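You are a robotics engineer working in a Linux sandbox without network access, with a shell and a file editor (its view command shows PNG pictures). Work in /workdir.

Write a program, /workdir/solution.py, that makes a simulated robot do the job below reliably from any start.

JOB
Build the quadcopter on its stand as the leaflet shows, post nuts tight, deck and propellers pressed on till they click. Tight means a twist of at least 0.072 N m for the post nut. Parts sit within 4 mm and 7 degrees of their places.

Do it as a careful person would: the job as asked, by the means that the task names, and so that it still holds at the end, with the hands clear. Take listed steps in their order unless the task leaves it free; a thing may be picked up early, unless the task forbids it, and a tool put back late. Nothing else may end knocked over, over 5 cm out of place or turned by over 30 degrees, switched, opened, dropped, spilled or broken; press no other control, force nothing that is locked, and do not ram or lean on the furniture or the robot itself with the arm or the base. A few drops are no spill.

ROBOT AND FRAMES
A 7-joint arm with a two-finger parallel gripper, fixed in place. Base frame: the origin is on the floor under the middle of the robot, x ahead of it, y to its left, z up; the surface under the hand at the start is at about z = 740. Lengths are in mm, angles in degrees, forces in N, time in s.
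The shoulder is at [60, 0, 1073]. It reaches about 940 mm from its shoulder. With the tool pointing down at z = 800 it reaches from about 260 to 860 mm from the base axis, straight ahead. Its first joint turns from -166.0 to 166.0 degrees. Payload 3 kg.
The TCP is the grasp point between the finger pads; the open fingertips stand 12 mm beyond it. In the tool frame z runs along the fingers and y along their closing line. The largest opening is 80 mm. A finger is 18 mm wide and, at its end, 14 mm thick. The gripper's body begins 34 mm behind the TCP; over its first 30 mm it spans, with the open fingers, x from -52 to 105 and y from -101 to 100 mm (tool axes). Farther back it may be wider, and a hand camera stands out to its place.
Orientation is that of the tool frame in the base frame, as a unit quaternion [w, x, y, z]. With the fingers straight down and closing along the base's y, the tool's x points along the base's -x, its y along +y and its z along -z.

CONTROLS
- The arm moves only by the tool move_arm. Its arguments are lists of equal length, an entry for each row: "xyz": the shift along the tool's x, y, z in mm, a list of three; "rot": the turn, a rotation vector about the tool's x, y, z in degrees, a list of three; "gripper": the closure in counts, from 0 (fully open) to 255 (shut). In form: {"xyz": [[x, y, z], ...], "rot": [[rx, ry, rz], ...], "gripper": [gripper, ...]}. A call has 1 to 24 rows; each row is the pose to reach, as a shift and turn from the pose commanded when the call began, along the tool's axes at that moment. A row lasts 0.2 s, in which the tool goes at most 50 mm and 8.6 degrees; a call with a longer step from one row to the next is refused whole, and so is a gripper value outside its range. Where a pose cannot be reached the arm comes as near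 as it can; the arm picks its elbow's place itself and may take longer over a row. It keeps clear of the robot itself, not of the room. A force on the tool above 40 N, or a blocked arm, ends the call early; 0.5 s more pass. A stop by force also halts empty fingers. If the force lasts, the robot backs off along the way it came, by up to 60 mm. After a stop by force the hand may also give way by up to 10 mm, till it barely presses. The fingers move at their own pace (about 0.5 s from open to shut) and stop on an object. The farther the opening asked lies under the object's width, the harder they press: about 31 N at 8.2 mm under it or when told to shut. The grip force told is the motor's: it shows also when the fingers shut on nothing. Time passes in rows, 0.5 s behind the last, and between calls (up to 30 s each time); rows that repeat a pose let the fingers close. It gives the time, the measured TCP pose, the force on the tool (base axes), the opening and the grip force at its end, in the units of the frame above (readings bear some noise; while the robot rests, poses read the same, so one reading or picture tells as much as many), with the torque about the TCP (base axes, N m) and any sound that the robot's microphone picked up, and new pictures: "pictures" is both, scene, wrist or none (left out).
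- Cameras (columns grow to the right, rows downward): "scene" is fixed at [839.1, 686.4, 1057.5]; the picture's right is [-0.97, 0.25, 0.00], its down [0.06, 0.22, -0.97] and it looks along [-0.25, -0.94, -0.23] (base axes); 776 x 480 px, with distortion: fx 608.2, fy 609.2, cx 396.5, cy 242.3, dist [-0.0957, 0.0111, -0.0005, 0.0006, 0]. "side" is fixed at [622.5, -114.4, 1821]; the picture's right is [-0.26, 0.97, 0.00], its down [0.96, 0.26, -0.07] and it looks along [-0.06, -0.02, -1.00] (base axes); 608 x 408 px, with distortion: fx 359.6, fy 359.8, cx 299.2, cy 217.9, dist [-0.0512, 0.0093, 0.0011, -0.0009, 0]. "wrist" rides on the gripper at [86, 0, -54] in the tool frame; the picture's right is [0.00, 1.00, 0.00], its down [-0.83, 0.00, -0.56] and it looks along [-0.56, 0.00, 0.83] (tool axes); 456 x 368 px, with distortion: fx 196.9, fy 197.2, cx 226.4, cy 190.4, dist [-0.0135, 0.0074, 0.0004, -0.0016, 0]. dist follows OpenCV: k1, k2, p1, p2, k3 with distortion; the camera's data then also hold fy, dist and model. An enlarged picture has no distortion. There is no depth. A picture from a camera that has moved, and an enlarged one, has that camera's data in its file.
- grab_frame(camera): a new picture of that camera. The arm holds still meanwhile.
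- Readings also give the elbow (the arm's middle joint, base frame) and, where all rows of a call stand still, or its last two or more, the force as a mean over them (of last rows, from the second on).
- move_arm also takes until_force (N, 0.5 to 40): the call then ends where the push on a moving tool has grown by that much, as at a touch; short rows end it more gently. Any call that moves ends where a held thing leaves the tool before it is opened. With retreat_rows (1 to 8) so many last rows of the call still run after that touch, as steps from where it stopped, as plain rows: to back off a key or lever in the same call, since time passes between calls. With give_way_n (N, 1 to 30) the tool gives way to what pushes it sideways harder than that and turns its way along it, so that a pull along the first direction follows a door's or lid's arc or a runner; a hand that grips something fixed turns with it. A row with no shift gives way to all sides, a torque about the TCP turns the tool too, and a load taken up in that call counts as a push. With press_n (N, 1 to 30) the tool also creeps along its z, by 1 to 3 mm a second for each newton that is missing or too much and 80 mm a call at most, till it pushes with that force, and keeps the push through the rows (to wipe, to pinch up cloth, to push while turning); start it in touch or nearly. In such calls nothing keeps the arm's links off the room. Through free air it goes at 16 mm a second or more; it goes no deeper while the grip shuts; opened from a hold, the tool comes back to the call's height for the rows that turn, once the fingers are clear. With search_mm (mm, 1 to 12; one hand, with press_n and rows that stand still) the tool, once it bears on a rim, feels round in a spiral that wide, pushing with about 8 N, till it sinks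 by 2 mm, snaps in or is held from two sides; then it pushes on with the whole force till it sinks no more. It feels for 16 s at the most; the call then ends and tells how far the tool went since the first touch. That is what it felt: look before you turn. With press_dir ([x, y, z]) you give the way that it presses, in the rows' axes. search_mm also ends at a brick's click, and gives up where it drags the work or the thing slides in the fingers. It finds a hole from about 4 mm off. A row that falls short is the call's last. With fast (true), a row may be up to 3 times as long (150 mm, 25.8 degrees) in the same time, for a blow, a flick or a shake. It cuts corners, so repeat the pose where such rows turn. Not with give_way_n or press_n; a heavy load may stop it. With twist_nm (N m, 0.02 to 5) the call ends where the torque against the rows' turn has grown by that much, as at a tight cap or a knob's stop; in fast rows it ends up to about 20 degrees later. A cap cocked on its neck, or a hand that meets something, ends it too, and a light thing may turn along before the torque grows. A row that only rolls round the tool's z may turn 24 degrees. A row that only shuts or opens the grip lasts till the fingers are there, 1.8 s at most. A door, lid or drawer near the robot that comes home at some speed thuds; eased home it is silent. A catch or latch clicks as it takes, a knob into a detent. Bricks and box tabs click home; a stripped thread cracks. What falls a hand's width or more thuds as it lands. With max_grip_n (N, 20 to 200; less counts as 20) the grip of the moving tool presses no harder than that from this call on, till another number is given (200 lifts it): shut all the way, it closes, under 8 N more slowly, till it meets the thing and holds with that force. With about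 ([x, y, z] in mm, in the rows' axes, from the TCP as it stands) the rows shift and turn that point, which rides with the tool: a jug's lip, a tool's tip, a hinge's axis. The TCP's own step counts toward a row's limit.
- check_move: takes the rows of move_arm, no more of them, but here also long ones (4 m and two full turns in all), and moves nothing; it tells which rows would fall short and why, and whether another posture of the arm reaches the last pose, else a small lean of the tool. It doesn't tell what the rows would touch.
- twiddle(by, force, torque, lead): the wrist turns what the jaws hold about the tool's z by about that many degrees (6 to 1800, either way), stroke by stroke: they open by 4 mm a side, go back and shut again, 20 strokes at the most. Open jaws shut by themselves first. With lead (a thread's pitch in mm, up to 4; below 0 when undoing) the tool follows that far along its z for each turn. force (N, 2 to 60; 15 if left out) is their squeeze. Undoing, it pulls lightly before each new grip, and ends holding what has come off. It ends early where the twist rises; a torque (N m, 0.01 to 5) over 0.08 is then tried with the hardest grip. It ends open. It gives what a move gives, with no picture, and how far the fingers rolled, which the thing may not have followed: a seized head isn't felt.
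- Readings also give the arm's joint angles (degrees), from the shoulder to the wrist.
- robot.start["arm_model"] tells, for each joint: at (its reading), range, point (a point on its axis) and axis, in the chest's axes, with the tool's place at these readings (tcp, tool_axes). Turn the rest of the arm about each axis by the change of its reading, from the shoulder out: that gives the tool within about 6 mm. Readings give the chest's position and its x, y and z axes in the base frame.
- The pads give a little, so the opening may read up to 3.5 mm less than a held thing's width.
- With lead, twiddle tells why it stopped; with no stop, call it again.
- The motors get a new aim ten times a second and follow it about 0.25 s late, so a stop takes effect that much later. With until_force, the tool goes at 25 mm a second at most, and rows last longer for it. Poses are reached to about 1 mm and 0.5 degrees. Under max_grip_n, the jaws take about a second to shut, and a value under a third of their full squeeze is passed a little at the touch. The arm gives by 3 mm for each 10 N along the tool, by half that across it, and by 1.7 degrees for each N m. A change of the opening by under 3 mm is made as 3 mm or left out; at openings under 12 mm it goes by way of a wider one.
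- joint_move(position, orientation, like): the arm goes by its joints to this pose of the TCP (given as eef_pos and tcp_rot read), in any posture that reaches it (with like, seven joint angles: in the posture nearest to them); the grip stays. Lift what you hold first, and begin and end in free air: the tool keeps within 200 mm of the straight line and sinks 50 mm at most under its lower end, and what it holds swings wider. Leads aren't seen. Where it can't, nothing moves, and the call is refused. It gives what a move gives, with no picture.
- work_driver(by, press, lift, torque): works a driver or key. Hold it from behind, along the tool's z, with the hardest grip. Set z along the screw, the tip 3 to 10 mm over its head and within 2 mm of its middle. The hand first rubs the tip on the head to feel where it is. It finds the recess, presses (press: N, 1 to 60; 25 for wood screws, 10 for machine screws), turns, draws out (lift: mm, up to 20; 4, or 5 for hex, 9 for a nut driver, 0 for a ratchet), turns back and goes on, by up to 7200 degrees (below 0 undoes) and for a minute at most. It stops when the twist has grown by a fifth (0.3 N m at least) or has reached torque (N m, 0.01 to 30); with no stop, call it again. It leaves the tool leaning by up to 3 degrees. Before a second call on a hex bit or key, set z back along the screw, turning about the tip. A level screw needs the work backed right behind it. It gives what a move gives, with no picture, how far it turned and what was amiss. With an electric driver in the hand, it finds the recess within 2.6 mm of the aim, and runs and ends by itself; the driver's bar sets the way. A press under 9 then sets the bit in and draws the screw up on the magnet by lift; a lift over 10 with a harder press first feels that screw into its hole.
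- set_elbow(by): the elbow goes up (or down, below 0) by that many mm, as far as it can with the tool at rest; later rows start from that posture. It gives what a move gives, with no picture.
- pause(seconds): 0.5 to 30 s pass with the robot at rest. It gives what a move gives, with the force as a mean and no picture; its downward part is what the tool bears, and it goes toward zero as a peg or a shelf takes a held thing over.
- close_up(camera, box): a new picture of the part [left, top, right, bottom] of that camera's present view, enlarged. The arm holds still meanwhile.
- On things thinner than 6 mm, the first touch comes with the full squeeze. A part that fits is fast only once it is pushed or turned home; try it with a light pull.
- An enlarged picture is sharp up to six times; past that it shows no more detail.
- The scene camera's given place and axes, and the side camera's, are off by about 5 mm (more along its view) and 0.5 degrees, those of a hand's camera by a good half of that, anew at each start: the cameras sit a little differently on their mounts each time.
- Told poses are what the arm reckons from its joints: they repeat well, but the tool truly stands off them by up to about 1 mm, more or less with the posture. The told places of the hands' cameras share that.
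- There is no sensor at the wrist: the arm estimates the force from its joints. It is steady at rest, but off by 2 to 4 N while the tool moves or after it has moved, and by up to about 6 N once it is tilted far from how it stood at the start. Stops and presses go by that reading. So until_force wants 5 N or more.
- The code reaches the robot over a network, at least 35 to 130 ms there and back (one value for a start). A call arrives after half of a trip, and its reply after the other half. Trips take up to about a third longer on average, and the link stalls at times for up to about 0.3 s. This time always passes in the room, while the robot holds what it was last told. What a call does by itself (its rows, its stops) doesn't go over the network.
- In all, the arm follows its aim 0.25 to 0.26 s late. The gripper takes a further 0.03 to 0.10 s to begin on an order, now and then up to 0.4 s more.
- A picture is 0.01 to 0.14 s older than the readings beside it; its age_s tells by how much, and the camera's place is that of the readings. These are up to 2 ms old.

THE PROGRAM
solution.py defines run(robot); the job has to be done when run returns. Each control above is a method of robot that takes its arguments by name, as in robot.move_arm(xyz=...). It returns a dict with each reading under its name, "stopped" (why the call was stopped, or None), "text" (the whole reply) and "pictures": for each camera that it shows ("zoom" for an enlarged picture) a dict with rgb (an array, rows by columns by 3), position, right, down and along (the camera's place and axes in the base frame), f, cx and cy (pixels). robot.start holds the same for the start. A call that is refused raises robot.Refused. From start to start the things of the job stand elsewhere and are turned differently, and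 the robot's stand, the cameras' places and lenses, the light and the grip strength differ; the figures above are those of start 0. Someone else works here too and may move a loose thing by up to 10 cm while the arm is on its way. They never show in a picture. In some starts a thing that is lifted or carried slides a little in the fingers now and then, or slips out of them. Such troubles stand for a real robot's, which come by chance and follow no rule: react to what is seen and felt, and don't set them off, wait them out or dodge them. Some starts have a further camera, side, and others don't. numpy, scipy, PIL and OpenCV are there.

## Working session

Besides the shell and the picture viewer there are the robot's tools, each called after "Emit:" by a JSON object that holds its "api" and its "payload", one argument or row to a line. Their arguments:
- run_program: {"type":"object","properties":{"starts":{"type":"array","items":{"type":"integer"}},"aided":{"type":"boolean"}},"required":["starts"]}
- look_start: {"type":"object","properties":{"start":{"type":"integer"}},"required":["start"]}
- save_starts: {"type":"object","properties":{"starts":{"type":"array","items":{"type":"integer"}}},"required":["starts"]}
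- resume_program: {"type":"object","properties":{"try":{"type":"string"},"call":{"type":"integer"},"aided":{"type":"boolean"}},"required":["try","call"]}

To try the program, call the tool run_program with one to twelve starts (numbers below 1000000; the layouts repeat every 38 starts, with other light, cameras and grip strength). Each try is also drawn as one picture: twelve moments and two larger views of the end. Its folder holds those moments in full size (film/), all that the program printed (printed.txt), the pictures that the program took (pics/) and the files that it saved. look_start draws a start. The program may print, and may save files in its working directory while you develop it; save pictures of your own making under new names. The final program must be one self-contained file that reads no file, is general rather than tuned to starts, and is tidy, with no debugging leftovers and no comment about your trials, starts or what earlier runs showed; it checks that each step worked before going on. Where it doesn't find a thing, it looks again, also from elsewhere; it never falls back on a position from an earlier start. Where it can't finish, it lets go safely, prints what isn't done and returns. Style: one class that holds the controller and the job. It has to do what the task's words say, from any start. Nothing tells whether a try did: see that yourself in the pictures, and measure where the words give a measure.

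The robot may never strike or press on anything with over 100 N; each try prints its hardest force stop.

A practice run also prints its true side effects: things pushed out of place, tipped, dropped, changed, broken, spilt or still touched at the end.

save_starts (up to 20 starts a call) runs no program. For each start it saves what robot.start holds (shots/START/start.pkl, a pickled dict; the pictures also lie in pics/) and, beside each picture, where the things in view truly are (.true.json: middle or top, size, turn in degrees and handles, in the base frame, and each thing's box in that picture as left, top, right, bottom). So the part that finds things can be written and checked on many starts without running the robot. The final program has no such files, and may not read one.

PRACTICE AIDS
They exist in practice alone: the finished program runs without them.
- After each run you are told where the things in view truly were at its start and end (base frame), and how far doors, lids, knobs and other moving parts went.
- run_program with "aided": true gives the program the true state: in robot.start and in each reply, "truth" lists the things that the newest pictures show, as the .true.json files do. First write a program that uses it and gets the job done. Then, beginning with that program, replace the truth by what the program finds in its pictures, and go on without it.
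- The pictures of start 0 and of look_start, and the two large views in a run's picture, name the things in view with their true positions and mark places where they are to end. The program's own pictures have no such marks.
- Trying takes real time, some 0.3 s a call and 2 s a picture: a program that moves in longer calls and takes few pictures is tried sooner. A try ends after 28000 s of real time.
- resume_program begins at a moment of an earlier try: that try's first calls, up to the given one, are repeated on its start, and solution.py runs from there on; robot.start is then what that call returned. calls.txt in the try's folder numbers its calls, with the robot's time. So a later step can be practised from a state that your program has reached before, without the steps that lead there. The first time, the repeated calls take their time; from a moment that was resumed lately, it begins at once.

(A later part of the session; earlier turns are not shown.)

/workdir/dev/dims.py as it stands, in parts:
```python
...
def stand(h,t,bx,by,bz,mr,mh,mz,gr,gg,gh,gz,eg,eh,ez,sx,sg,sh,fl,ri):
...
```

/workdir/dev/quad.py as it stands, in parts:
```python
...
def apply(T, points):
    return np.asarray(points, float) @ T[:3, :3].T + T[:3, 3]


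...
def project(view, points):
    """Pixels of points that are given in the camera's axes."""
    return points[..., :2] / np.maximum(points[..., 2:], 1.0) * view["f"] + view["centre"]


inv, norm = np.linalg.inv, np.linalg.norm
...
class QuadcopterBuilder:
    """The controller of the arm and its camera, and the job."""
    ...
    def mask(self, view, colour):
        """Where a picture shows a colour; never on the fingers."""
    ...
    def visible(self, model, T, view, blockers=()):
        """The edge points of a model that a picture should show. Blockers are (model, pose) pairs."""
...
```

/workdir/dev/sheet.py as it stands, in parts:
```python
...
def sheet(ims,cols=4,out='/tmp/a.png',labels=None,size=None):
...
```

```bash
cd /workdir; ls; ls runs dev; wc -l dev/*.py; cat dev/p1.py
```

```text
dev
pics
runs
shots
solution.py
start0
dev:
__pycache__
ba.py
c7.pkl
c7b.pkl
c7c.pkl
dims.py
fitdev.py
geo.py
lib.py
mk.sh
p1.py
p2.py
quad.py
shapes.py
sheet.py
x7.npy

runs:
002_start0
003_start0
004_start7
005_start7
006_start7
007_start16
007_start7
    46 dev/ba.py
    37 dev/dims.py
    87 dev/fitdev.py
   131 dev/geo.py
    94 dev/lib.py
   273 dev/p1.py
   464 dev/p2.py
   737 dev/quad.py
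    12 dev/shapes.py
    14 dev/sheet.py
  1895 total
"""Builds the quadcopter on its stand, step by step as the leaflet shows.

The hand camera finds the parts by colour and measures them by fitting the edges of
simple solid models to enlarged pictures. Lengths are in mm, angles in degrees.
"""
import itertools

import cv2
import numpy as np
from scipy.spatial import ConvexHull
from scipy.spatial.transform import Rotation


# ---------------------------------------------------------------- poses

def pose(x=0.0, y=0.0, z=0.0, yaw=0.0, pitch=0.0, roll=0.0):
    """A 4 x 4 pose from a place and three turns."""
    T = np.eye(4)
    T[:3, :3] = Rotation.from_euler("ZYX", [yaw, pitch, roll], degrees=True).as_matrix()
    T[:3, 3] = x, y, z
    return T


def nudge(step):
    """A pose from a shift and a rotation vector."""
    T = np.eye(4)
    T[:3, :3] = cv2.Rodrigues(np.radians(np.asarray(step[3:6], float)))[0]
    T[:3, 3] = step[:3]
    return T


def step_of(T):
    """The shift and rotation vector of a pose."""
    return np.r_[T[:3, 3], Rotation.from_matrix(T[:3, :3]).as_rotvec(degrees=True)]


def raised(T, height):
    return pose(z=height) @ T


def apply(T, points):
    return np.asarray(points, float) @ T[:3, :3].T + T[:3, 3]


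def yaw_of(T):
    """The heading of a pose, read from its y axis."""
    return np.degrees(np.arctan2(-T[0, 1], T[1, 1]))


def slant_of(direction):
    """The angle between a direction and the vertical."""
    return np.degrees(np.arctan2(np.hypot(direction[0], direction[1]), abs(direction[2])))


def wrap(angle):
    return (angle + 180.0) % 360.0 - 180.0


def project(view, points):
    """Pixels of points that are given in the camera's axes."""
    return points[..., :2] / np.maximum(points[..., 2:], 1.0) * view["f"] + view["centre"]


inv, norm = np.linalg.inv, np.linalg.norm


# ---------------------------------------------------------------- shapes: lists of (corners, colour) of convex solids

def prism(outline, z0, z1, colour):
    return [(np.array([(x, y, z) for x, y in outline for z in (z0, z1)], float), colour)]


def box(x0, x1, y0, y1, z0, z1, colour):
    return prism([(x0, y0), (x1, y0), (x1, y1), (x0, y1)], z0, z1, colour)


def slab(half_x, half_y, z0, z1, colour, x=0.0, y=0.0):
    return box(x - half_x, x + half_x, y - half_y, y + half_y, z0, z1, colour)


def lathe(profile, colour, x=0.0, y=0.0):
    """A round solid from (radius, z) pairs."""
    turn = np.radians(np.arange(0, 360, 18))
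    return [(np.array([(x + r * np.cos(a), y + r * np.sin(a), z) for r, z in profile for a in turn]), colour)]


def disc(radius, z, colour, x=0.0, y=0.0):
    """A flat round mark, such as the mouth of a hole."""
    return lathe([(radius, z), (radius, z + 0.04)], colour, x, y)


def bar(section, half_length, colour):
    """A bar along y from its (x, z) section."""
    return [(np.array([(x, y, z) for x, z in section for y in (-half_length, half_length)], float), colour)]


def guide(gap, thickness, half_length, z0, z1, colour):
    """An upright wall at x = gap whose top flares outward."""
    far, knee = gap + thickness, z1 - 3.2
    return (bar([(gap, z0), (far, z0), (far, knee), (gap, knee)], half_length, colour)
            + bar([(gap, knee), (far, knee), (gap + 1.9 + min(thickness, 3), z1), (gap + 1.9, z1)],
                  half_length, colour))


def rounded(half_x, half_y, z0, z1, radius, colour, all_round=True):
    """A box with round upright edges, or with all edges round."""
    turn = np.radians(np.arange(0, 91, 22.5))
    points = []
    for lean in turn if all_round else [0.0]:
        r, drop = radius * np.cos(lean), radius * (1 - np.sin(lean)) * all_round
        points += [(sx * (half_x - radius + r * np.cos(a)), sy * (half_y - radius + r * np.sin(a)), z)
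                   for a in turn for sx in (-1, 1) for sy in (-1, 1) for z in (z0 + drop, z1 - drop)]
    return [(np.unique(np.round(points, 6), axis=0), colour)]


def moved(T, solids):
    return [(apply(T, points), colour) for points, colour in solids]


def around(yaws, solids):
    return [solid for yaw in yaws for solid in moved(pose(yaw=yaw), solids)]


ENDS, SIDES, QUARTERS = (0, 180), (90, 270), (0, 90, 180, 270)


def stand_shape():
    shape = slab(101.7, 101.7, 0, 7, "wood") + slab(57.8, 16.8, 7, 19, "wood")
    cradle = {colour: slab(11.7, 11.7, 7, 22, colour, x=113.2)
              + moved(pose(x=84), around(SIDES, guide(7.8, 3, 4.9, 7, 28.5, colour))) for colour in ("red", "grey")}
    shape += around((45, 315), cradle["red"]) + around((135, 225), cradle["grey"])
    shape += around(ENDS, guide(62.4, 3, 7.9, 7, 26, "wood"))
    return shape + around(ENDS, moved(pose(x=52), around(SIDES, guide(28.6, 3, 4.9, 7, 26, "wood"))))


def plate_shape():
    pocket = around(ENDS, guide(9.9, 1.9, 13.5, 3, 9, "teal")) + around(SIDES, guide(9.9, 1.9, 9.9, 3, 11.2, "teal"))
    return (rounded(61.85, 27.9, 0, 3, 5, "black", False) + moved(pose(x=48), pocket)
            + slab(9.95, 9.95, 3, 4.5, "green", x=-50.1) + slab(4, 4, 4.5, 5.1, "black", x=-50.1)
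            + around(QUARTERS, lathe([(2.05, 3), (2.05, 18), (1.1, 19.2)], None, 20, 20)
                     + lathe([(1.45, 3), (1.45, 6.8), (0.85, 7.8)], None, 10, 10)))


def arm_shape(colour):
    return (box(-49.3, 54.8, -6.95, 6.95, 0, 4.1, "black") + disc(1.95, 4.1, None, -44.1) + disc(2.35, 4.1, None, -29.9)
            + slab(7, 7.1, 0, 6.1, colour) + lathe([(14, 0), (14, 4.1)], "black", 54.9)
            + lathe([(13.6, 6), (13.6, 20.3), (12.35, 21.8)], colour, 54.9)
            + lathe([(1.95, 21.8), (1.95, 29.3), (1, 30.8)], None, 54.9))


def power_shape():
    return (slab(26.95, 26.95, 0, 2.9, "blue") + slab(9, 9, 2.9, 4.7, None)
            + around(QUARTERS, disc(4.3, 2.9, None, 20, 20) + disc(2.4, 2.9, None, 20, 20)))


def autopilot_shape():
    return (slab(26.9, 26.9, 0, 3, "green") + slab(7, 7, 3, 4, "black", x=-6) + box(-26, -19, -12, 12, 3, 6.1, "white")
            + prism([(25.2, 0), (12.8, 11.4), (12.8, -11.4)], 3, 3.04, "white") + box(3.8, 12.8, -4.2, 4.2, 3, 3.04, "white")
            + around(QUARTERS, lathe([(4.55, 3), (4.55, 6.75)], "black", 20, 20) + disc(2.4, 6.75, None, 20, 20)))


def deck_shape():
    return (slab(33.8, 25.95, 0, 3.5, "teal") + around(QUARTERS, disc(2.6, 3.5, None, 20, 20))
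            + around(ENDS, guide(30.3, 1.4, 16.4, 3.5, 15.6, "teal"))
            + around(SIDES, guide(13.5, 1.4, 31, 3.5, 15.6, "teal")))


def nut_shape():
    return (lathe([(6.5, 0), (7, 0.5), (7, 15.4), (6.5, 15.9)], "brass") + moved(pose(roll=180), disc(2, 0, None))
            + lathe([(1.8, 15.9), (1.8, 26.8), (0.8, 28.1)], None))


def camera_shape():
    return (rounded(9.55, 9.55, 0, 21.9, 1.5, "white")
            + moved(pose(z=14.4, pitch=90), lathe([(6.4, 9.5), (6.4, 17.5), (5.4, 18.5)], "black")))


def battery_shape():
    return rounded(29.7, 13.1, 0, 25.9, 2.5, "brass") + slab(25.9, 9.9, 25.9, 25.94, "label")


def propeller_shape(colour, hand):
    sections = [[(r, side * half, 6.1 + hand * side * half * twist + face) for side in (-1, 1) for face in (-0.4, 0.4)]
                for r, half, twist in [(6.5, 3.3, 0.45), (20, 6.1, 0.55), (35, 7.7, 0.42), (48, 6.9, 0.3),
                                       (57, 5.2, 0.22), (63.3, 1.8, 0.16)]]
    blade = [(np.array(a + b), colour) for a, b in zip(sections, sections[1:])]
    return lathe([(7, 0), (7, 11.4), (5.7, 13.6)], colour) + around(ENDS, blade)


def finger_shape(opening):
    """Both fingers, in the tool's axes."""
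    finger = (bar([(0, -6), (14, -6), (14, 12), (0, 12)], 9, None)
              + bar([(7, -6), (14, -6), (26, -24), (26, -34), (15, -34), (15, -20)], 10.5, None))
    return around(SIDES, moved(pose(x=opening / 2), finger))


def crossing(planes, points, rays, margin=0.0):
    """Where rays from points enter and leave a convex solid that is grown by a margin."""
    rate = rays @ planes[:, :3].T
    t = (margin - points @ planes[:, :3].T - planes[:, 3]) / np.where(np.abs(rate) < 1e-9, 1e-9, rate)
    return np.where(rate <= -1e-9, t, -1e9).max(1), np.where(rate > -1e-9, t, 1e9).min(1)


def planes_of(solids):
    return [np.unique(np.round(ConvexHull(points).equations, 5), axis=0) for points, _ in solids]


def hidden(hulls, points, eye, margin):
    """Which points an eye cannot see behind some solids."""
    covered = np.zeros(len(points), bool)
    for planes in hulls:
        enter, leave = crossing(planes, points, eye - points, margin)
        covered |= np.maximum(enter, 0) < np.minimum(leave, 1)
    return covered


def edges_of(solids, spacing):
    """Points along the edges of a shape, with the edges' directions and their two faces."""
    rows = []
    for points, _ in solids:
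        hull = ConvexHull(points)
        mark = np.ptp(points, axis=0).min() < 0.1
        for i, (corners, neighbours) in enumerate(zip(hull.simplices, hull.neighbors)):
            for k, j in enumerate(neighbours):
                n1, n2 = hull.equations[i, :3], hull.equations[j, :3]
                a, b = points[np.delete(corners, k)]
                length = norm(b - a)
                if j < i or n1 @ n2 > 0.9999 or length < 0.2:
                    continue
                count = max(1, round(length / spacing))
                rows += [[*(a + t * (b - a)), *((b - a) / length), *n1, *n2, length / count / spacing / (1 + mark)]
                         for t in (np.arange(count) + 0.5) / count]
    rows = np.array(rows)
    return {"points": rows[:, :3], "along": rows[:, 3:6], "n1": rows[:, 6:9], "n2": rows[:, 9:12], "weight": rows[:, 12]}


def skin_of(solids, cell):
    """A shape from above, on a grid: its top points, their colours, and a ring of points just outside it."""
    corners = np.vstack([points for points, _ in solids])
    xs, ys = (np.arange(corners[:, k].min() - 4.5 * cell, corners[:, k].max() + 5 * cell, cell) for k in (0, 1))
    grid = np.array([(x, y, 0.0) for x in xs for y in ys])
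    top, colours = np.full(len(grid), -1e9), np.full(len(grid), None)
    for planes, (_, colour) in zip(planes_of(solids), solids):
        enter, leave = crossing(planes, grid, np.array([[0.0, 0.0, 1.0]]))
        over = (enter < leave) & (leave > top - 0.01)
        top[over], colours[over] = leave[over], colour
    inside = top > -1e9
    away = cv2.distanceTransform((~inside).reshape(len(xs), -1).astype(np.uint8), cv2.DIST_L2, 3).ravel()
    grid[:, 2] = np.where(inside, top, np.median(top[inside]))
    return grid[inside], colours[inside], grid[(away > 1.8) & (away < 3.2)]


def model_of(solids, spacing=1.5):
    """All that the vision and the tests for room need to know of a shape."""
    model = edges_of(solids, spacing)
    thick = [solid for solid in solids if np.ptp(solid[0], axis=0).min() > 0.1]
    cloud = np.vstack([skin_of(thick, 2 * spacing)[0], model["points"]])
    cloud = cloud[np.unique(np.floor(cloud / (1.5 * spacing)), axis=0, return_index=True)[1]]
    return {**model, "solids": solids, "hulls": planes_of(thick), "cloud": cloud,
            "corners": np.vstack([points for points, _ in solids])}


def pattern_of(solids, cell):
    """Points at which a shape shows its colours from above, and points beside it that should not show them."""
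    points, colours, ring = skin_of(solids, cell)
    names = sorted({c for c in colours if c}, key=lambda name: -np.sum(colours == name))
    groups = {name: points[colours == name] for name in names}
    weights = np.array([len(group) for group in groups.values()]) ** 0.5
    others = np.vstack([ring, points[colours != names[0]]])
    depth = norm(groups[names[0]][:, None, :2] - others[None, :, :2], axis=2).min(1)
    mixed = np.random.default_rng(0).permutation
    return {"groups": {name: mixed(group)[:70] for name, group in groups.items()}, "weights": weights / weights.sum(),
            "ring": mixed(ring)[:70], "anchor": groups[names[0]][depth.argmax()], "cell": cell}
```

```bash
cd /workdir; cat dev/p2.py; cat solution.py; cat dev/mk.sh
```

```text
# ---------------------------------------------------------------- the robot and the kit

TABLE = 740.0
DOWN = pose(pitch=180)
MAT_COLOUR = np.array([130.0, 152.0, 170.0])

# Ranges of hue, saturation and value once the picture is balanced on the blue mat.
COLOURS = {
    "red": [((345, 373), (0.45, 1), (45, 999))],
    "orange": [((13, 32), (0.6, 1), (100, 999))],
    "brass": [((32, 58), (0.64, 1), (45, 999))],
    "wood": [((24, 50), (0.28, 0.64), (70, 999))],
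    "green": [((105, 163), (0.27, 1), (35, 999))],
    "teal": [((165, 197), (0.4, 1), (35, 999))],
    "blue": [((214, 250), (0.4, 1), (45, 999))],
    "mat": [((190, 228), (0.12, 0.4), (95, 999))],
    "white": [((0, 360), (0, 0.11), (135, 999)), ((0, 120), (0, 0.2), (135, 999))],
    "grey": [((0, 360), (0, 0.25), (45, 135))],
    "black": [((0, 360), (0, 0.26), (0, 108)), ((0, 360), (0, 1), (0, 34))],
    "label": [((0, 360), (0, 0.3), (0, 999))],
}

# The hand without its fingers, as boxes (x0, x1, y0, y1, z0, z1) in the tool's axes.
HAND = np.array([(-24, 24, -102, 102, -60, -34), (-32, 32, -104, 104, -115, -50), (-53, -24, -21, 21, -90, -44),
                 (70, 108, -16, 16, -90, -49), (24, 80, -8, 8, -105, -62), (-50, 50, -50, 50, -270, -100),
                 (-88, 0, -88, 45, -160, -108)], float)

SHAPES = {"plate": plate_shape(), "red arm": arm_shape("red"), "black arm": arm_shape("black"),
          "power board": power_shape(), "nut": nut_shape(), "camera": camera_shape(), "autopilot": autopilot_shape(),
          "deck": deck_shape(), "battery": battery_shape(), "white propeller": propeller_shape("white", -1),
          "orange propeller": propeller_shape("orange", 1)}
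COUNTS = {"red arm": 2, "black arm": 2, "nut": 4, "white propeller": 2, "orange propeller": 2}
# How a loose part lies, relative to a spot on the table.
LYING = {"nut": pose(z=7, pitch=90) @ pose(z=-8), "power board": pose(z=10), "autopilot": pose(z=10)}


class Setback(Exception):
    """A step did not work out."""


class QuadcopterBuilder:
    """The controller of the arm and its camera, and the job."""

    def __init__(self, robot):
        self.robot = robot
        start = robot.start
        self.note(start)
        self.opening = 80.0
        arm = start["arm_model"]
        self.arm = {key: np.array(arm[key], float) for key in ("at", "range", "point", "axis")}
        self.arm["axis"] /= norm(self.arm["axis"], axis=1)[:, None]
        self.arm["point"] += start["chest position"]
        self.arm["tool"] = self.frame(np.add(arm["tcp"], start["chest position"]), arm["tool_axes"])
        self.shoulder = self.arm["point"][0]
        wide = start["pictures"]["wrist"]
        self.wide = {"f": wide["f"], "centre": np.array([wide["cx"], wide["cy"]]), "size": wide["rgb"].shape[1::-1]}
        self.eye = inv(self.tool) @ self.frame(wide["position"], [wide[k] for k in ("right", "down", "along")])
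        self.mount = np.eye(4)
        self.gains = np.ones(3)
        self.models = {kind: model_of(shape) for kind, shape in SHAPES.items()}
        self.models["stand"] = model_of(stand_shape(), 3.0)
        self.patterns = {kind: pattern_of(moved(LYING.get(kind, np.eye(4)), shape), 2.0) for kind, shape in SHAPES.items()}
        self.patterns["stand"] = pattern_of(stand_shape(), 5.0)
        self.stand = None
        self.table = TABLE
        self.scenery = np.zeros((0, 3))
        self.loose = []
        self.built = []
        self.held = None

    # ------------------------------------------------------------ kinematics

    @staticmethod
    def frame(position, axes):
        T = np.eye(4)
        T[:3, :3], T[:3, 3] = Rotation.from_matrix(np.array(axes, float).T).as_matrix(), position
        return T

    def forward(self, joints):
        """The tool's pose, and a point and the axis of each joint."""
        T, points, axes = np.eye(4), [], []
        for point, axis, angle in zip(self.arm["point"], self.arm["axis"], np.radians(joints - self.arm["at"])):
            points.append(apply(T, point))
            axes.append(T[:3, :3] @ axis)
            turn = np.eye(4)
            turn[:3, :3] = cv2.Rodrigues(axis * angle)[0]
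            turn[:3, 3] = point - turn[:3, :3] @ point
            T = T @ turn
        return T @ self.arm["tool"], np.array(points), np.array(axes)

    def bearing(self, point):
        return np.degrees(np.arctan2(point[1] - self.shoulder[1], point[0] - self.shoulder[0]))

    def posture(self, goal, seed=None):
        """Joint angles with the elbow up that reach a pose and keep off the joints' limits, or None."""
        low, high = (self.arm["range"] + np.array([8, 6, 8, 12, 12, 8, 10])[:, None] * (1, -1)).T
        middle, free = (low[6] + high[6]) / 2, [0, 1, 3, 4, 5, 6]
        bearing = self.bearing(apply(goal, (0, 0, -200)))
        joints = np.array([bearing, 20, 0, 110, 0, 50, bearing - yaw_of(goal)]) if seed is None else seed.copy()
        for _ in range(25):
            T, points, axes = self.forward(joints)
            miss = np.r_[goal[:3, 3] - T[:3, 3], 300 * cv2.Rodrigues(goal[:3, :3] @ T[:3, :3].T)[0].ravel()]
            if norm(miss) < 0.3:
                if seed is None:
                    joints[6] = middle + wrap(joints[6] - middle)
                return joints if np.all((joints > low) & (joints < high)) else None
            J = np.c_[np.cross(axes, T[:3, 3] - points), 300 * axes].T[:, free]
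            step = np.degrees(np.linalg.solve(J.T @ J + 100 * np.eye(6), J.T @ miss))
            joints[free] += step * min(1.0, 25 / np.abs(step).max())
        return None

    # ------------------------------------------------------------ room for the hand

    def obstacles(self, but=None):
        """Points on everything that the hand must keep off."""
        clouds = [self.scenery] + [apply(thing["pose"], self.models[thing["kind"]]["cloud"])
                                   for thing in self.loose + self.built if thing is not but]
        if self.stand is not None:
            clouds.append(apply(self.stand, self.models["stand"]["cloud"]))
        return np.vstack(clouds)

    def room(self, tool, opening, cloud, carried=False, fingers=True):
        """The gap between the hand at a pose and the nearest of some points; below zero where they meet."""
        half = opening / 2
        boxes = [HAND]
        if fingers:
            for y0, y1, x, z0, z1 in ((0, 14, 9, -34, 12), (0, 20, 10.5, -34, -6), (0, 26, 10.5, -34, -14)):
                boxes.append([(-x, x, half + y0, half + y1, z0, z1), (-x, x, -half - y1, -half - y0, z0, z1)])
        if carried and self.held:
            corners = apply(self.held["pose"], self.models[self.held["kind"]]["corners"])
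            boxes.append([np.c_[corners.min(0), corners.max(0)].ravel()])
        boxes = np.vstack(boxes).reshape(-1, 3, 2)
        local = apply(inv(tool), cloud)
        local = local[(local[:, 2] < boxes[:, 2, 1].max() + 50) & (np.abs(local[:, :2]) < 160).all(1)]
        gap = 50.0
        for sides in boxes if len(local) else []:
            beyond = np.maximum(sides[:, 0] - local, local - sides[:, 1])
            gap = min(gap, (norm(np.maximum(beyond, 0), axis=1) + np.minimum(beyond.max(1), 0)).min())
        body = np.array([corner for sides in HAND.reshape(-1, 3, 2) for corner in itertools.product(*sides)])
        return min(gap, apply(tool, body)[:, 2].min() - self.table)

    # ------------------------------------------------------------ motion

    def note(self, reply):
        """Keep the readings of a reply."""
        w, x, y, z = reply["tcp_rot"]
        self.tool = self.frame(reply["eef_pos"], Rotation.from_quat([x, y, z, w]).as_matrix().T)
        self.joints = np.array(reply["joint angles"], float)
        self.width = reply["gripper_width"]
        self.force = np.array(reply["wrist_force"], float)
        return reply

    def rows(self, steps, **options):
        """One call of move_arm, through shifts and turns in the tool's axes."""
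        closure = int(round(np.clip(255 * (1 - self.opening / 80), 0, 255)))
        return self.note(self.robot.move_arm(xyz=[[float(v) for v in step[:3]] for step in steps],
                                             rot=[[float(v) for v in step[3:]] for step in steps],
                                             gripper=[closure] * len(steps), **options))

    def glide(self, goal, stride=35.0, **options):
        """Go to a pose along a straight line. With a force limit the move may end at a touch."""
        while True:
            step = step_of(inv(self.tool) @ goal)
            count = int(max(norm(step[:3]) / stride, norm(step[3:]) / 7)) + 1
            reply = self.rows([step * (k + 1) / count for k in range(min(count, 24))], **options)
            if reply["stopped"] and "until_force" not in options:
                raise Setback("a move was stopped: " + reply["stopped"])
            if count <= 24 or reply["stopped"]:
                return reply

    def settle(self, goal, within=0.25):
        """Go to a pose and take out what is left of the error."""
        for _ in range(4):
            self.glide(goal, 20.0)
            miss = step_of(inv(self.tool) @ goal)
            if norm(miss[:3]) < within and norm(miss[3:]) < within:
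                return
        if norm(miss[:3]) > 2 or norm(miss[3:]) > 2:
            raise Setback("the arm does not reach a pose")

    def jaws(self, opening):
        if opening != self.opening:
            self.opening = opening
            self.rows([np.zeros(6)] * 4)

    def swing(self, joints):
        """Go to a posture by the joints, in pieces that each stay near a straight line."""
        first = self.joints.copy()
        pieces = int(np.abs(joints - first)[:6].max() / 50) + 1
        for k in range(1, pieces + 1):
            aim = first + (joints - first) * k / pieces
            T = self.forward(aim)[0]
            x, y, z, w = Rotation.from_matrix(T[:3, :3]).as_quat()
            try:
                reply = self.note(self.robot.joint_move(position=T[:3, 3].tolist(), orientation=[w, x, y, z],
                                                        like=aim.tolist()))
            except self.robot.Refused as why:
                raise Setback(f"a move was refused: {why}")
            if reply["stopped"]:
                raise Setback("a move was stopped: " + reply["stopped"])

    def travel(self, goal):
        """Go to a pose in free air, by the lowest way that clears everything."""
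        cloud = self.obstacles()
        for level in (0, 110, 170, 250, 330):
            start, end = (raised(T, max(0, self.table + level - T[2, 3])) for T in (self.tool, goal))
            first, last = self.posture(start, self.joints), self.posture(end)
            if last is None:
                continue
            first = self.joints if first is None else first
            count = int(np.abs(last - first).max() / 6) + 3
            if all(self.room(self.forward(joints)[0], self.width, cloud, carried=True) > 22
                   for joints in np.linspace(first, last, count)):
                if start[2, 3] > self.tool[2, 3] + 1:
                    self.glide(start)
                self.swing(last)
                if end[2, 3] > goal[2, 3] + 1:
                    self.glide(goal)
                return
        raise Setback("no clear way to a pose")

    # ------------------------------------------------------------ pictures

    def shoot(self, points=None, margin=0.0):
        """An enlarged picture from the hand camera of the space around some points, or of its whole view."""
        size = np.array(self.wide["size"], float)
        middle, half = size / 2, size / 2
        if points is not None:
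            local = apply(inv(self.tool @ self.eye @ self.mount), np.atleast_2d(points))
            pixels, spread = project(self.wide, local), margin * self.wide["f"] / np.maximum(local[:, 2:], 30)
            low, high = np.clip((pixels - spread).min(0), 0, size), np.clip((pixels + spread).max(0), 0, size)
            half = size / 2 * max(((high - low) / size).max(), 1 / 6)
            middle = np.clip((low + high) / 2, half, size - half)
        corners = [int(v) for v in (*(middle - half), *(middle + half))]
        picture = self.robot.close_up(camera="wrist", box=corners)["pictures"]["zoom"]
        told = self.frame(picture["position"], [picture[k] for k in ("right", "down", "along")])
        smooth = cv2.GaussianBlur(picture["rgb"].astype(np.float32), (0, 0), 0.7)
        return {"smooth": smooth, "tone": np.log(smooth + 25), "told": told, "f": picture["f"], "masks": {},
                "centre": np.array([picture["cx"], picture["cy"]]), "tool": self.tool, "width": self.width}

    def viewpoint(self, point, distance, yaw, slant, lean=0.0):
        """The tool pose from which the camera sees a point at a distance and slant, with the tool leaning so."""
        tool = pose(yaw=yaw, pitch=lean) @ DOWN
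        sight = apply(pose(yaw=yaw, pitch=-slant), (0, 0, -distance))
        tool[:3, 3] = np.asarray(point) - sight - tool[:3, :3] @ self.eye[:3, 3]
        return tool

    def look_down(self, point, distance, aims):
        """Bring the camera over a point, by the nearest of the given (slant, lean) aims that has room."""
        cloud = self.obstacles()
        choices = [self.viewpoint(point, distance, yaw_of(self.tool) + turn, slant, lean)
                   for slant, lean in aims for turn in sorted(range(-180, 180, 30), key=abs)]
        for tool in choices:
            if self.room(tool, self.width, cloud, carried=True) > 25 and self.posture(tool) is not None:
                return self.travel(tool)
        raise Setback("no place to look from")

    def balance(self, views):
        """Set the colour gains so that the blue mat has its known colour."""
        pixels = np.vstack([view["smooth"][::3, ::3].reshape(-1, 3) for view in views]) + 1
        red, green, blue = pixels.T
        mat = (blue > 1.12 * red) & (blue < 1.7 * red) & (blue > 1.03 * green) & (green > 1.05 * red) & (blue > 95)
        if mat.mean() > 0.03:
            self.gains = MAT_COLOUR / np.median(pixels[mat], axis=0)
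            for view in views:
                view["masks"] = {}

    def mask(self, view, colour):
        """Where a picture shows a colour; never on the fingers."""
        masks = view["masks"]
        if not masks:
            masks["hsv"] = cv2.cvtColor((view["smooth"] * self.gains).astype(np.float32), cv2.COLOR_RGB2HSV)
            masks["fingers"] = np.zeros(view["smooth"].shape[:2], np.uint8)
            for points, _ in finger_shape(view["width"]) if not view.get("holding") else []:
                outline = project(view, apply(inv(view["told"] @ self.mount) @ view["tool"], points))
                cv2.fillConvexPoly(masks["fingers"], cv2.convexHull(outline.astype(np.int32)), 1)
        if colour not in masks:
            hue, saturation, value = cv2.split(masks["hsv"])
            found = np.zeros(hue.shape, bool)
            for (h0, h1), (s0, s1), (v0, v1) in COLOURS[colour]:
                found |= ((hue - h0) % 360 <= h1 - h0) & (saturation >= s0) & (saturation <= s1) & (value >= v0) & (value <= v1)
            masks[colour] = cv2.GaussianBlur((found & (masks["fingers"] == 0)).astype(np.float32), (0, 0), 0.8)
        return masks[colour]

    def ground(self, view, pixels, height):
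        """Where the rays of some pixels meet a level plane."""
        camera = view["told"] @ self.mount
        rays = np.c_[(pixels - view["centre"]) / view["f"], np.ones(len(pixels))] @ camera[:3, :3].T
        return camera[:3, 3] + rays * ((height - camera[2, 3]) / np.minimum(rays[:, 2], -0.05))[:, None]

    # ------------------------------------------------------------ finding by colour

    def likeness(self, pattern, view, spots, level, count=70):
        """How well a pattern fits a picture at spots (x, y of its anchor, and yaw), from 0 to 1."""
        world = inv(view["told"] @ self.mount).astype(np.float32)
        spots = np.asarray(spots, np.float32)
        cos, sin = np.cos(np.radians(spots[:, 2:])), np.sin(np.radians(spots[:, 2:]))

        def share(points, image):
            x, y, z = (points[:count] - (*pattern["anchor"][:2], -level)).astype(np.float32).T
            X, Y = spots[:, :1] + cos * x - sin * y, spots[:, 1:2] + sin * x + cos * y
            u, v, w = (row[0] * X + row[1] * Y + (row[2] * z + row[3]) for row in world[:3])
            scale = np.float32(view["f"]) / np.maximum(w, 1)
            u, v = u * scale + np.float32(view["centre"][0]), v * scale + np.float32(view["centre"][1])
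            return np.concatenate([cv2.remap(image, u[k:k + 30000], v[k:k + 30000], cv2.INTER_LINEAR).mean(1)
                                   for k in range(0, len(u), 30000)])

        inside = sum(weight * share(points, self.mask(view, colour))
                     for weight, (colour, points) in zip(pattern["weights"], pattern["groups"].items()))
        return inside * (1 - share(pattern["ring"], self.mask(view, next(iter(pattern["groups"])))))

    def spot(self, name, view, allowed=None, most=4, level=None):
        """The best places of a pattern in a picture, as (likeness, pose on the table)."""
        pattern, level = self.patterns[name], self.table if level is None else level
        cell, anchor = pattern["cell"], pattern["anchor"]
        rows, columns = np.nonzero(self.mask(view, next(iter(pattern["groups"]))) > 0.6)
        places = self.ground(view, np.c_[columns, rows], level + anchor[2])
        if allowed is not None:
            places = places[allowed(places)]
        places = np.unique(np.round(places[:, :2] / (1.7 * cell)), axis=0) * 1.7 * cell
        if not len(places):
            return []
        spots = np.c_[np.repeat(places, 45, axis=0), np.tile(np.arange(0, 360, 8), len(places))]
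        spots = spots[np.argsort(-self.likeness(pattern, view, spots, level, 12))[:4000]]
        spots = spots[np.argsort(-self.likeness(pattern, view, spots, level))]
        moves = np.array(list(itertools.product((0, -1, 1), repeat=3))) * (cell, cell, 4)
        middle = np.vstack(list(pattern["groups"].values())).mean(0) - anchor
        found = []
        while len(spots) and len(found) < most:
            best = spots[0]
            for size in (1, 1, 0.5, 0.5, 0.25):
                scores = self.likeness(pattern, view, best + size * moves, level)
                best = best + size * moves[scores.argmax()]
            found.append((float(scores.max()), pose(*best[:2], level, best[2]) @ pose(-anchor[0], -anchor[1])))
            middles = spots[:, 0] + 1j * spots[:, 1] + complex(*middle[:2]) * np.exp(1j * np.radians(spots[:, 2]))
            spots = spots[np.abs(middles - middles[0]) > 8 * cell]
        return sorted(found, key=lambda item: -item[0])

    # ------------------------------------------------------------ measuring by edges

    def visible(self, model, T, view, blockers=()):
        """The edge points of a model that a picture should show. Blockers are (model, pose) pairs."""
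        camera = view["told"] @ self.mount
        local = inv(camera) @ T
        points, eye = model["points"], inv(local)[:3, 3]
        front1, front2 = (np.sum(model[key] * (eye - points), axis=1) > 0 for key in ("n1", "n2"))
        crease = np.sum(model["n1"] * model["n2"], axis=1) < 0.87
        pixels = project(view, apply(local, points))
        framed = ((pixels > 4) & (pixels < np.array(view["tone"].shape[1::-1]) - 5)).all(1)
        index = np.flatnonzero(((front1 != front2) | (front1 & crease)) & framed)
        index = index[~hidden(model["hulls"], points[index], eye, -0.12)]
        screens = [(planes_of(finger_shape(view["width"] + 1.6)), view["tool"], 0.7)]
        for hulls, place, margin in screens + [(other["hulls"], place, -0.12) for other, place in blockers]:
            back = inv(place)
            index = index[~hidden(hulls, apply(back @ T, points[index]), apply(back, camera[:3, 3]), margin)]
        return index

    @staticmethod
    def nearest_edges(view, pixels, across, reach):
        """For each pixel, the offset along a direction to the most likely edge, and that edge's strength."""
        offsets = np.arange(-np.ceil(reach) - 2, np.ceil(reach) + 2.5)
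        line = pixels[:, None] + offsets[None, :, None] * across[:, None]
        along = across[:, None, ::-1] * (1, -1)
        profile = sum(cv2.remap(view["tone"], (line + k * along).astype(np.float32), None, cv2.INTER_LINEAR,
                                borderMode=cv2.BORDER_REPLICATE) for k in (-1.5, 0, 1.5)) / 3
        slope = norm(profile[:, 2:] - profile[:, :-2], axis=2)
        before, here, after = slope[:, :-2], slope[:, 1:-1], slope[:, 2:]
        strength = here * ((here >= before) & (here > after))
        best = np.arange(len(pixels)), (np.sqrt(strength) * np.exp(-(offsets[2:-2] / reach) ** 2)).argmax(1)
        bend = np.minimum(before[best] - 2 * here[best] + after[best], -1e-6)
        return offsets[2:-2][best[1]] + np.clip((before[best] - after[best]) / bend / 2, -0.5, 0.5), strength[best]

    def fit(self, model, T, views, slack, reaches=(2, 1.3, 0.8, 0.5, 0.35), blockers=(), calibrate=False):
        """Fit a model's pose to the edges in pictures, within reaches that shrink from pass to pass.

        slack tells how far the pose may be off along and about its own axes. With calibrate, the camera's
        mount is fitted too. Returns the pose and the share of the model's edges that the pictures show there.
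        """
        jobs = [(view, self.visible(model, T, view, blockers)) for view in views]
        jobs = [(view, index) for view, index in jobs if len(index) > 8]
        if not jobs:
            return T, 0.0
        prior = 0.5 / np.maximum(np.r_[slack, (5, 5, 5, 1, 1, 1) if calibrate else ()], 1e-3) ** 2
        total = np.zeros(len(prior))
        for reach in reaches:
            blocks = []
            for view, index in jobs:
                local = inv(view["told"] @ self.mount) @ T
                points = apply(local, model["points"][index])
                pixels = project(view, points)
                along = project(view, points + 0.1 * model["along"][index] @ local[:3, :3].T) - pixels
                across = along[:, ::-1] * (1, -1) / (norm(along, axis=1)[:, None] + 1e-9)
                scale = view["f"] / np.median(points[:, 2])
                offset, strength = self.nearest_edges(view, pixels, across, max(2.0, reach * scale))
                pull = np.c_[across, -np.sum(across * points[:, :2], axis=1) / points[:, 2]] * view["f"] / points[:, 2:]
                own = pull @ local[:3, :3]
                rates = [own, np.radians(np.cross(model["points"][index], own))]
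                rates += [-pull, -np.radians(np.cross(points, pull))] if calibrate else []
                blocks.append((np.hstack(rates) / scale, offset / scale, model["weight"][index],
                               np.clip((strength - 0.03) / 0.15, 0, 1), np.full(len(index), max(0.5 / scale, reach / 4))))
            J, miss, weight, strength, spread = (np.concatenate(column) for column in zip(*blocks))
            step = np.zeros(len(prior))
            for loose in (2, 2, 1, 1, 1):
                trust = weight * strength / (1 + ((miss - J @ step) / spread / loose) ** 2) ** 2
                step = np.linalg.solve(J.T @ (J * trust[:, None]) + np.diag(prior), J.T @ (trust * miss) - prior * total)
            total += step
            T = T @ nudge(step)
            if calibrate:
                self.mount = self.mount @ nudge(step[6:])
        shown = (np.abs(miss - J @ step) < 2.5 * spread) * np.minimum(2 * strength, 1)
        return T, float(weight @ shown / weight.sum())

    # ------------------------------------------------------------ getting to know the bench

    def find_stand(self):
        """Scan the room from above until the stand shows."""
        self.glide(raised(self.tool, max(0, TABLE + 330 - self.tool[2, 3])))
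        first = self.bearing(self.tool[:3, 3])
        bearings = sorted((-65, -25, 15, 55, 95, 135), key=lambda bearing: abs(wrap(bearing - first)))
        for radius, bearing in itertools.product((480, 620), bearings):
            point = apply(pose(*self.shoulder[:2], TABLE, bearing), (radius, 0, 0))
            self.swing(self.posture(self.viewpoint(point, 420, bearing, 10, 18)))
            view = self.shoot()
            self.balance([view])
            for score, place in self.spot("stand", view, lambda p: norm(p - point, axis=1) < 420, most=1):
                if score < 0.4:
                    continue
                self.look_down(place[:3, 3], 400, [(10, 15), (25, 0)])
                view = self.shoot(place[:3, 3], 200)
                self.balance([view])
                for score, place in self.spot("stand", view, most=1):
                    place, shown = self.fit(self.models["stand"], place, [view], (5, 5, 0, 0, 0, 3), (6, 4, 3, 2, 1.5))
                    if score > 0.5 and shown > 0.5:
                        self.stand = place
                        return [view]
        raise Setback("the stand is not to be seen")

    def calibrate(self, views):
        """See the stand from several sides, and fit its pose together with the camera's mount."""
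        model, centre = self.models["stand"], apply(self.stand, (0, 0, 15))
        corners = apply(self.stand, model["corners"])
        for turn, distance, slant, lean in ((-95, 230, 22, 0), (-30, 300, 38, 0), (30, 210, 15, 10), (100, 240, 22, 0),
                                            (185, 220, 20, 0)):
            tool = self.viewpoint(centre, distance, self.bearing(centre) + turn, slant, lean)
            if self.posture(tool) is not None:
                self.travel(tool)
                views = views + [self.shoot(corners, 6)]
        for reaches in ((5, 4, 3, 2.5, 2, 1.5, 1), (1, 0.7, 0.5, 0.5)):
            self.stand, shown = self.fit(model, self.stand, views, (5, 5, 3, 0.2, 0.2, 3), reaches, calibrate=True)
        if shown < 0.45:
            raise Setback("the stand does not look as it should")
        self.table = self.stand[2, 3]
        return shown

    def overview(self):
        """Pictures from straight above that cover the bench."""
        views = []
        for x, y in ((90, -310), (90, 0), (90, 310), (-160, 310), (-160, 0), (-160, -310)):
            point = apply(self.stand, (x, y, 0))
            self.look_down(point, 390, [(0, 22), (12, 10), (22, 0), (32, 0)])
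            views.append(self.shoot(apply(self.stand, [(x + a, y + b, 0) for a in (-170, 170) for b in (-200, 200)])))
        return views
import sys,time,pickle
sys.path.insert(0,'/workdir/dev')
from quad import *
def slim(v): return {k:(x.astype(np.float16) if k=='smooth' else x) for k,x in v.items() if k not in('tone','masks')}
def run(robot):
    t=time.time(); b=QuadcopterBuilder(robot); t1=time.time()
    v0=b.find_stand(); t2=time.time()
    ov=b.overview(); t3=time.time()
    sh=b.calibrate(v0+ov)
    print('stand',np.round(b.stand[:3,3],1),round(yaw_of(b.stand),1),'mount',step_of(b.mount).round(2),round(sh,2),np.round(np.diff([t,t1,t2,t3,time.time()]),1),b.gains.round(2))
    pickle.dump(dict(views=[slim(v) for v in v0+ov],stand=b.stand,mount=b.mount,gains=b.gains),open('survey.pkl','wb'))
#!/bin/bash
cd /workdir/dev; cat p1.py p2.py $(ls p3.py 2>/dev/null) > quad.py
```

```bash
cd /workdir; cat dev/sheet.py; cat > dev/off.py <<'E'
import sys,pickle,json,numpy as np,cv2
sys.path.insert(0,'/workdir/dev')
from quad import *
from sheet import sheet
class Fake:
    def __init__(s,n=0):
        s.start=pickle.load(open(f'/workdir/shots/{n}/start.pkl','rb'))
def fat(v):
    v=dict(v); v['smooth']=v['smooth'].astype(np.float32); v['tone']=np.log(v['smooth']+25); v['masks']={}; return v
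_b=None
def load(path,n=0):
    global _b
    if _b is None: _b=QuadcopterBuilder(Fake(n))
    d=pickle.load(open(path,'rb'))
    b=_b; b.stand=d['stand']; b.mount=d['mount']; b.gains=d['gains']; b.table=b.stand[2,3]
    return b,[fat(v) for v in d['views']],d
def img(v,g=1): return np.clip(v['smooth']*g,0,255).astype(np.uint8)
def draw(b,im,v,model,T,col=(255,0,255),s=1):
    idx=b.visible(model,T,v)
    px=project(v,apply(inv(v['told']@b.mount)@T,model['points'][idx]))
    for p in px: cv2.circle(im,(int(round((p[0]+.5)*s-.5)),int(round((p[1]+.5)*s-.5))),0,col,-1)
    return im
E
cat > /tmp/t.py <<'E'
from off import *
b,vs,d=load('/workdir/runs/007_start7/survey.pkl')
v=vs[0]
ims=[img(v)]+[np.dstack([(b.mask(v,c)*255).astype(np.uint8)]*3) for c in ('wood','red','grey')]
b,vs,d=load('/workdir/runs/007_start16/survey.pkl')
v=vs[0]
ims+=[img(v)]+[np.dstack([(b.mask(v,c)*255).astype(np.uint8)]*3) for c in ('wood','red','grey')]
print(b.patterns['stand']['weights'],list(b.patterns['stand']['groups']))
sheet(ims,4)
E
cd dev; python /tmp/t.py 2>&1 || PYTHONPATH=/workdir/dev python /tmp/t.py
```

```text
import sys,pickle,cv2,numpy as np
def sheet(ims,cols=4,out='/tmp/a.png',labels=None,size=None):
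    ims=[np.ascontiguousarray(i if i.ndim==3 else np.dstack([i]*3)) for i in ims]
    if size: ims=[cv2.resize(i,(size,int(size*i.shape[0]/i.shape[1])),interpolation=cv2.INTER_AREA) for i in ims]
    h=max(i.shape[0] for i in ims); w=max(i.shape[1] for i in ims); rows=-(-len(ims)//cols)
    o=np.zeros((rows*h,cols*w,3),np.uint8)
    for k,i in enumerate(ims):
        y,x=k//cols*h,k%cols*w; o[y:y+i.shape[0],x:x+i.shape[1]]=i
        if labels: cv2.putText(o,str(labels[k]),(x+3,y+14),0,.5,(255,255,0),1)
    cv2.imwrite(out,o[:,:,::-1])
if __name__=='__main__':
    L=pickle.load(open(sys.argv[1],'rb')); sel=sys.argv[2].split(',')
    I=[i for i,l in enumerate(L) if l['tag'] in sel or str(i) in sel or sel==['all']]
    sheet([L[i]['pic']['rgb'] for i in I],int(sys.argv[3]) if len(sys.argv)>3 else 4,labels=[f"{i} {L[i]['tag']}" for i in I],size=int(sys.argv[4]) if len(sys.argv)>4 else None)
Traceback (most recent call last):
  File "/tmp/t.py", line 1, in <module>
    from off import *
ModuleNotFoundError: No module named 'off'Traceback (most recent call last):
  File "/tmp/t.py", line 1, in <module>
    from off import *
  File "/workdir/dev/off.py", line 1, in <module>
    import sys,pickle,json,numpy as np,cv2
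ModuleNotFoundError: No module named 'cv2'
```

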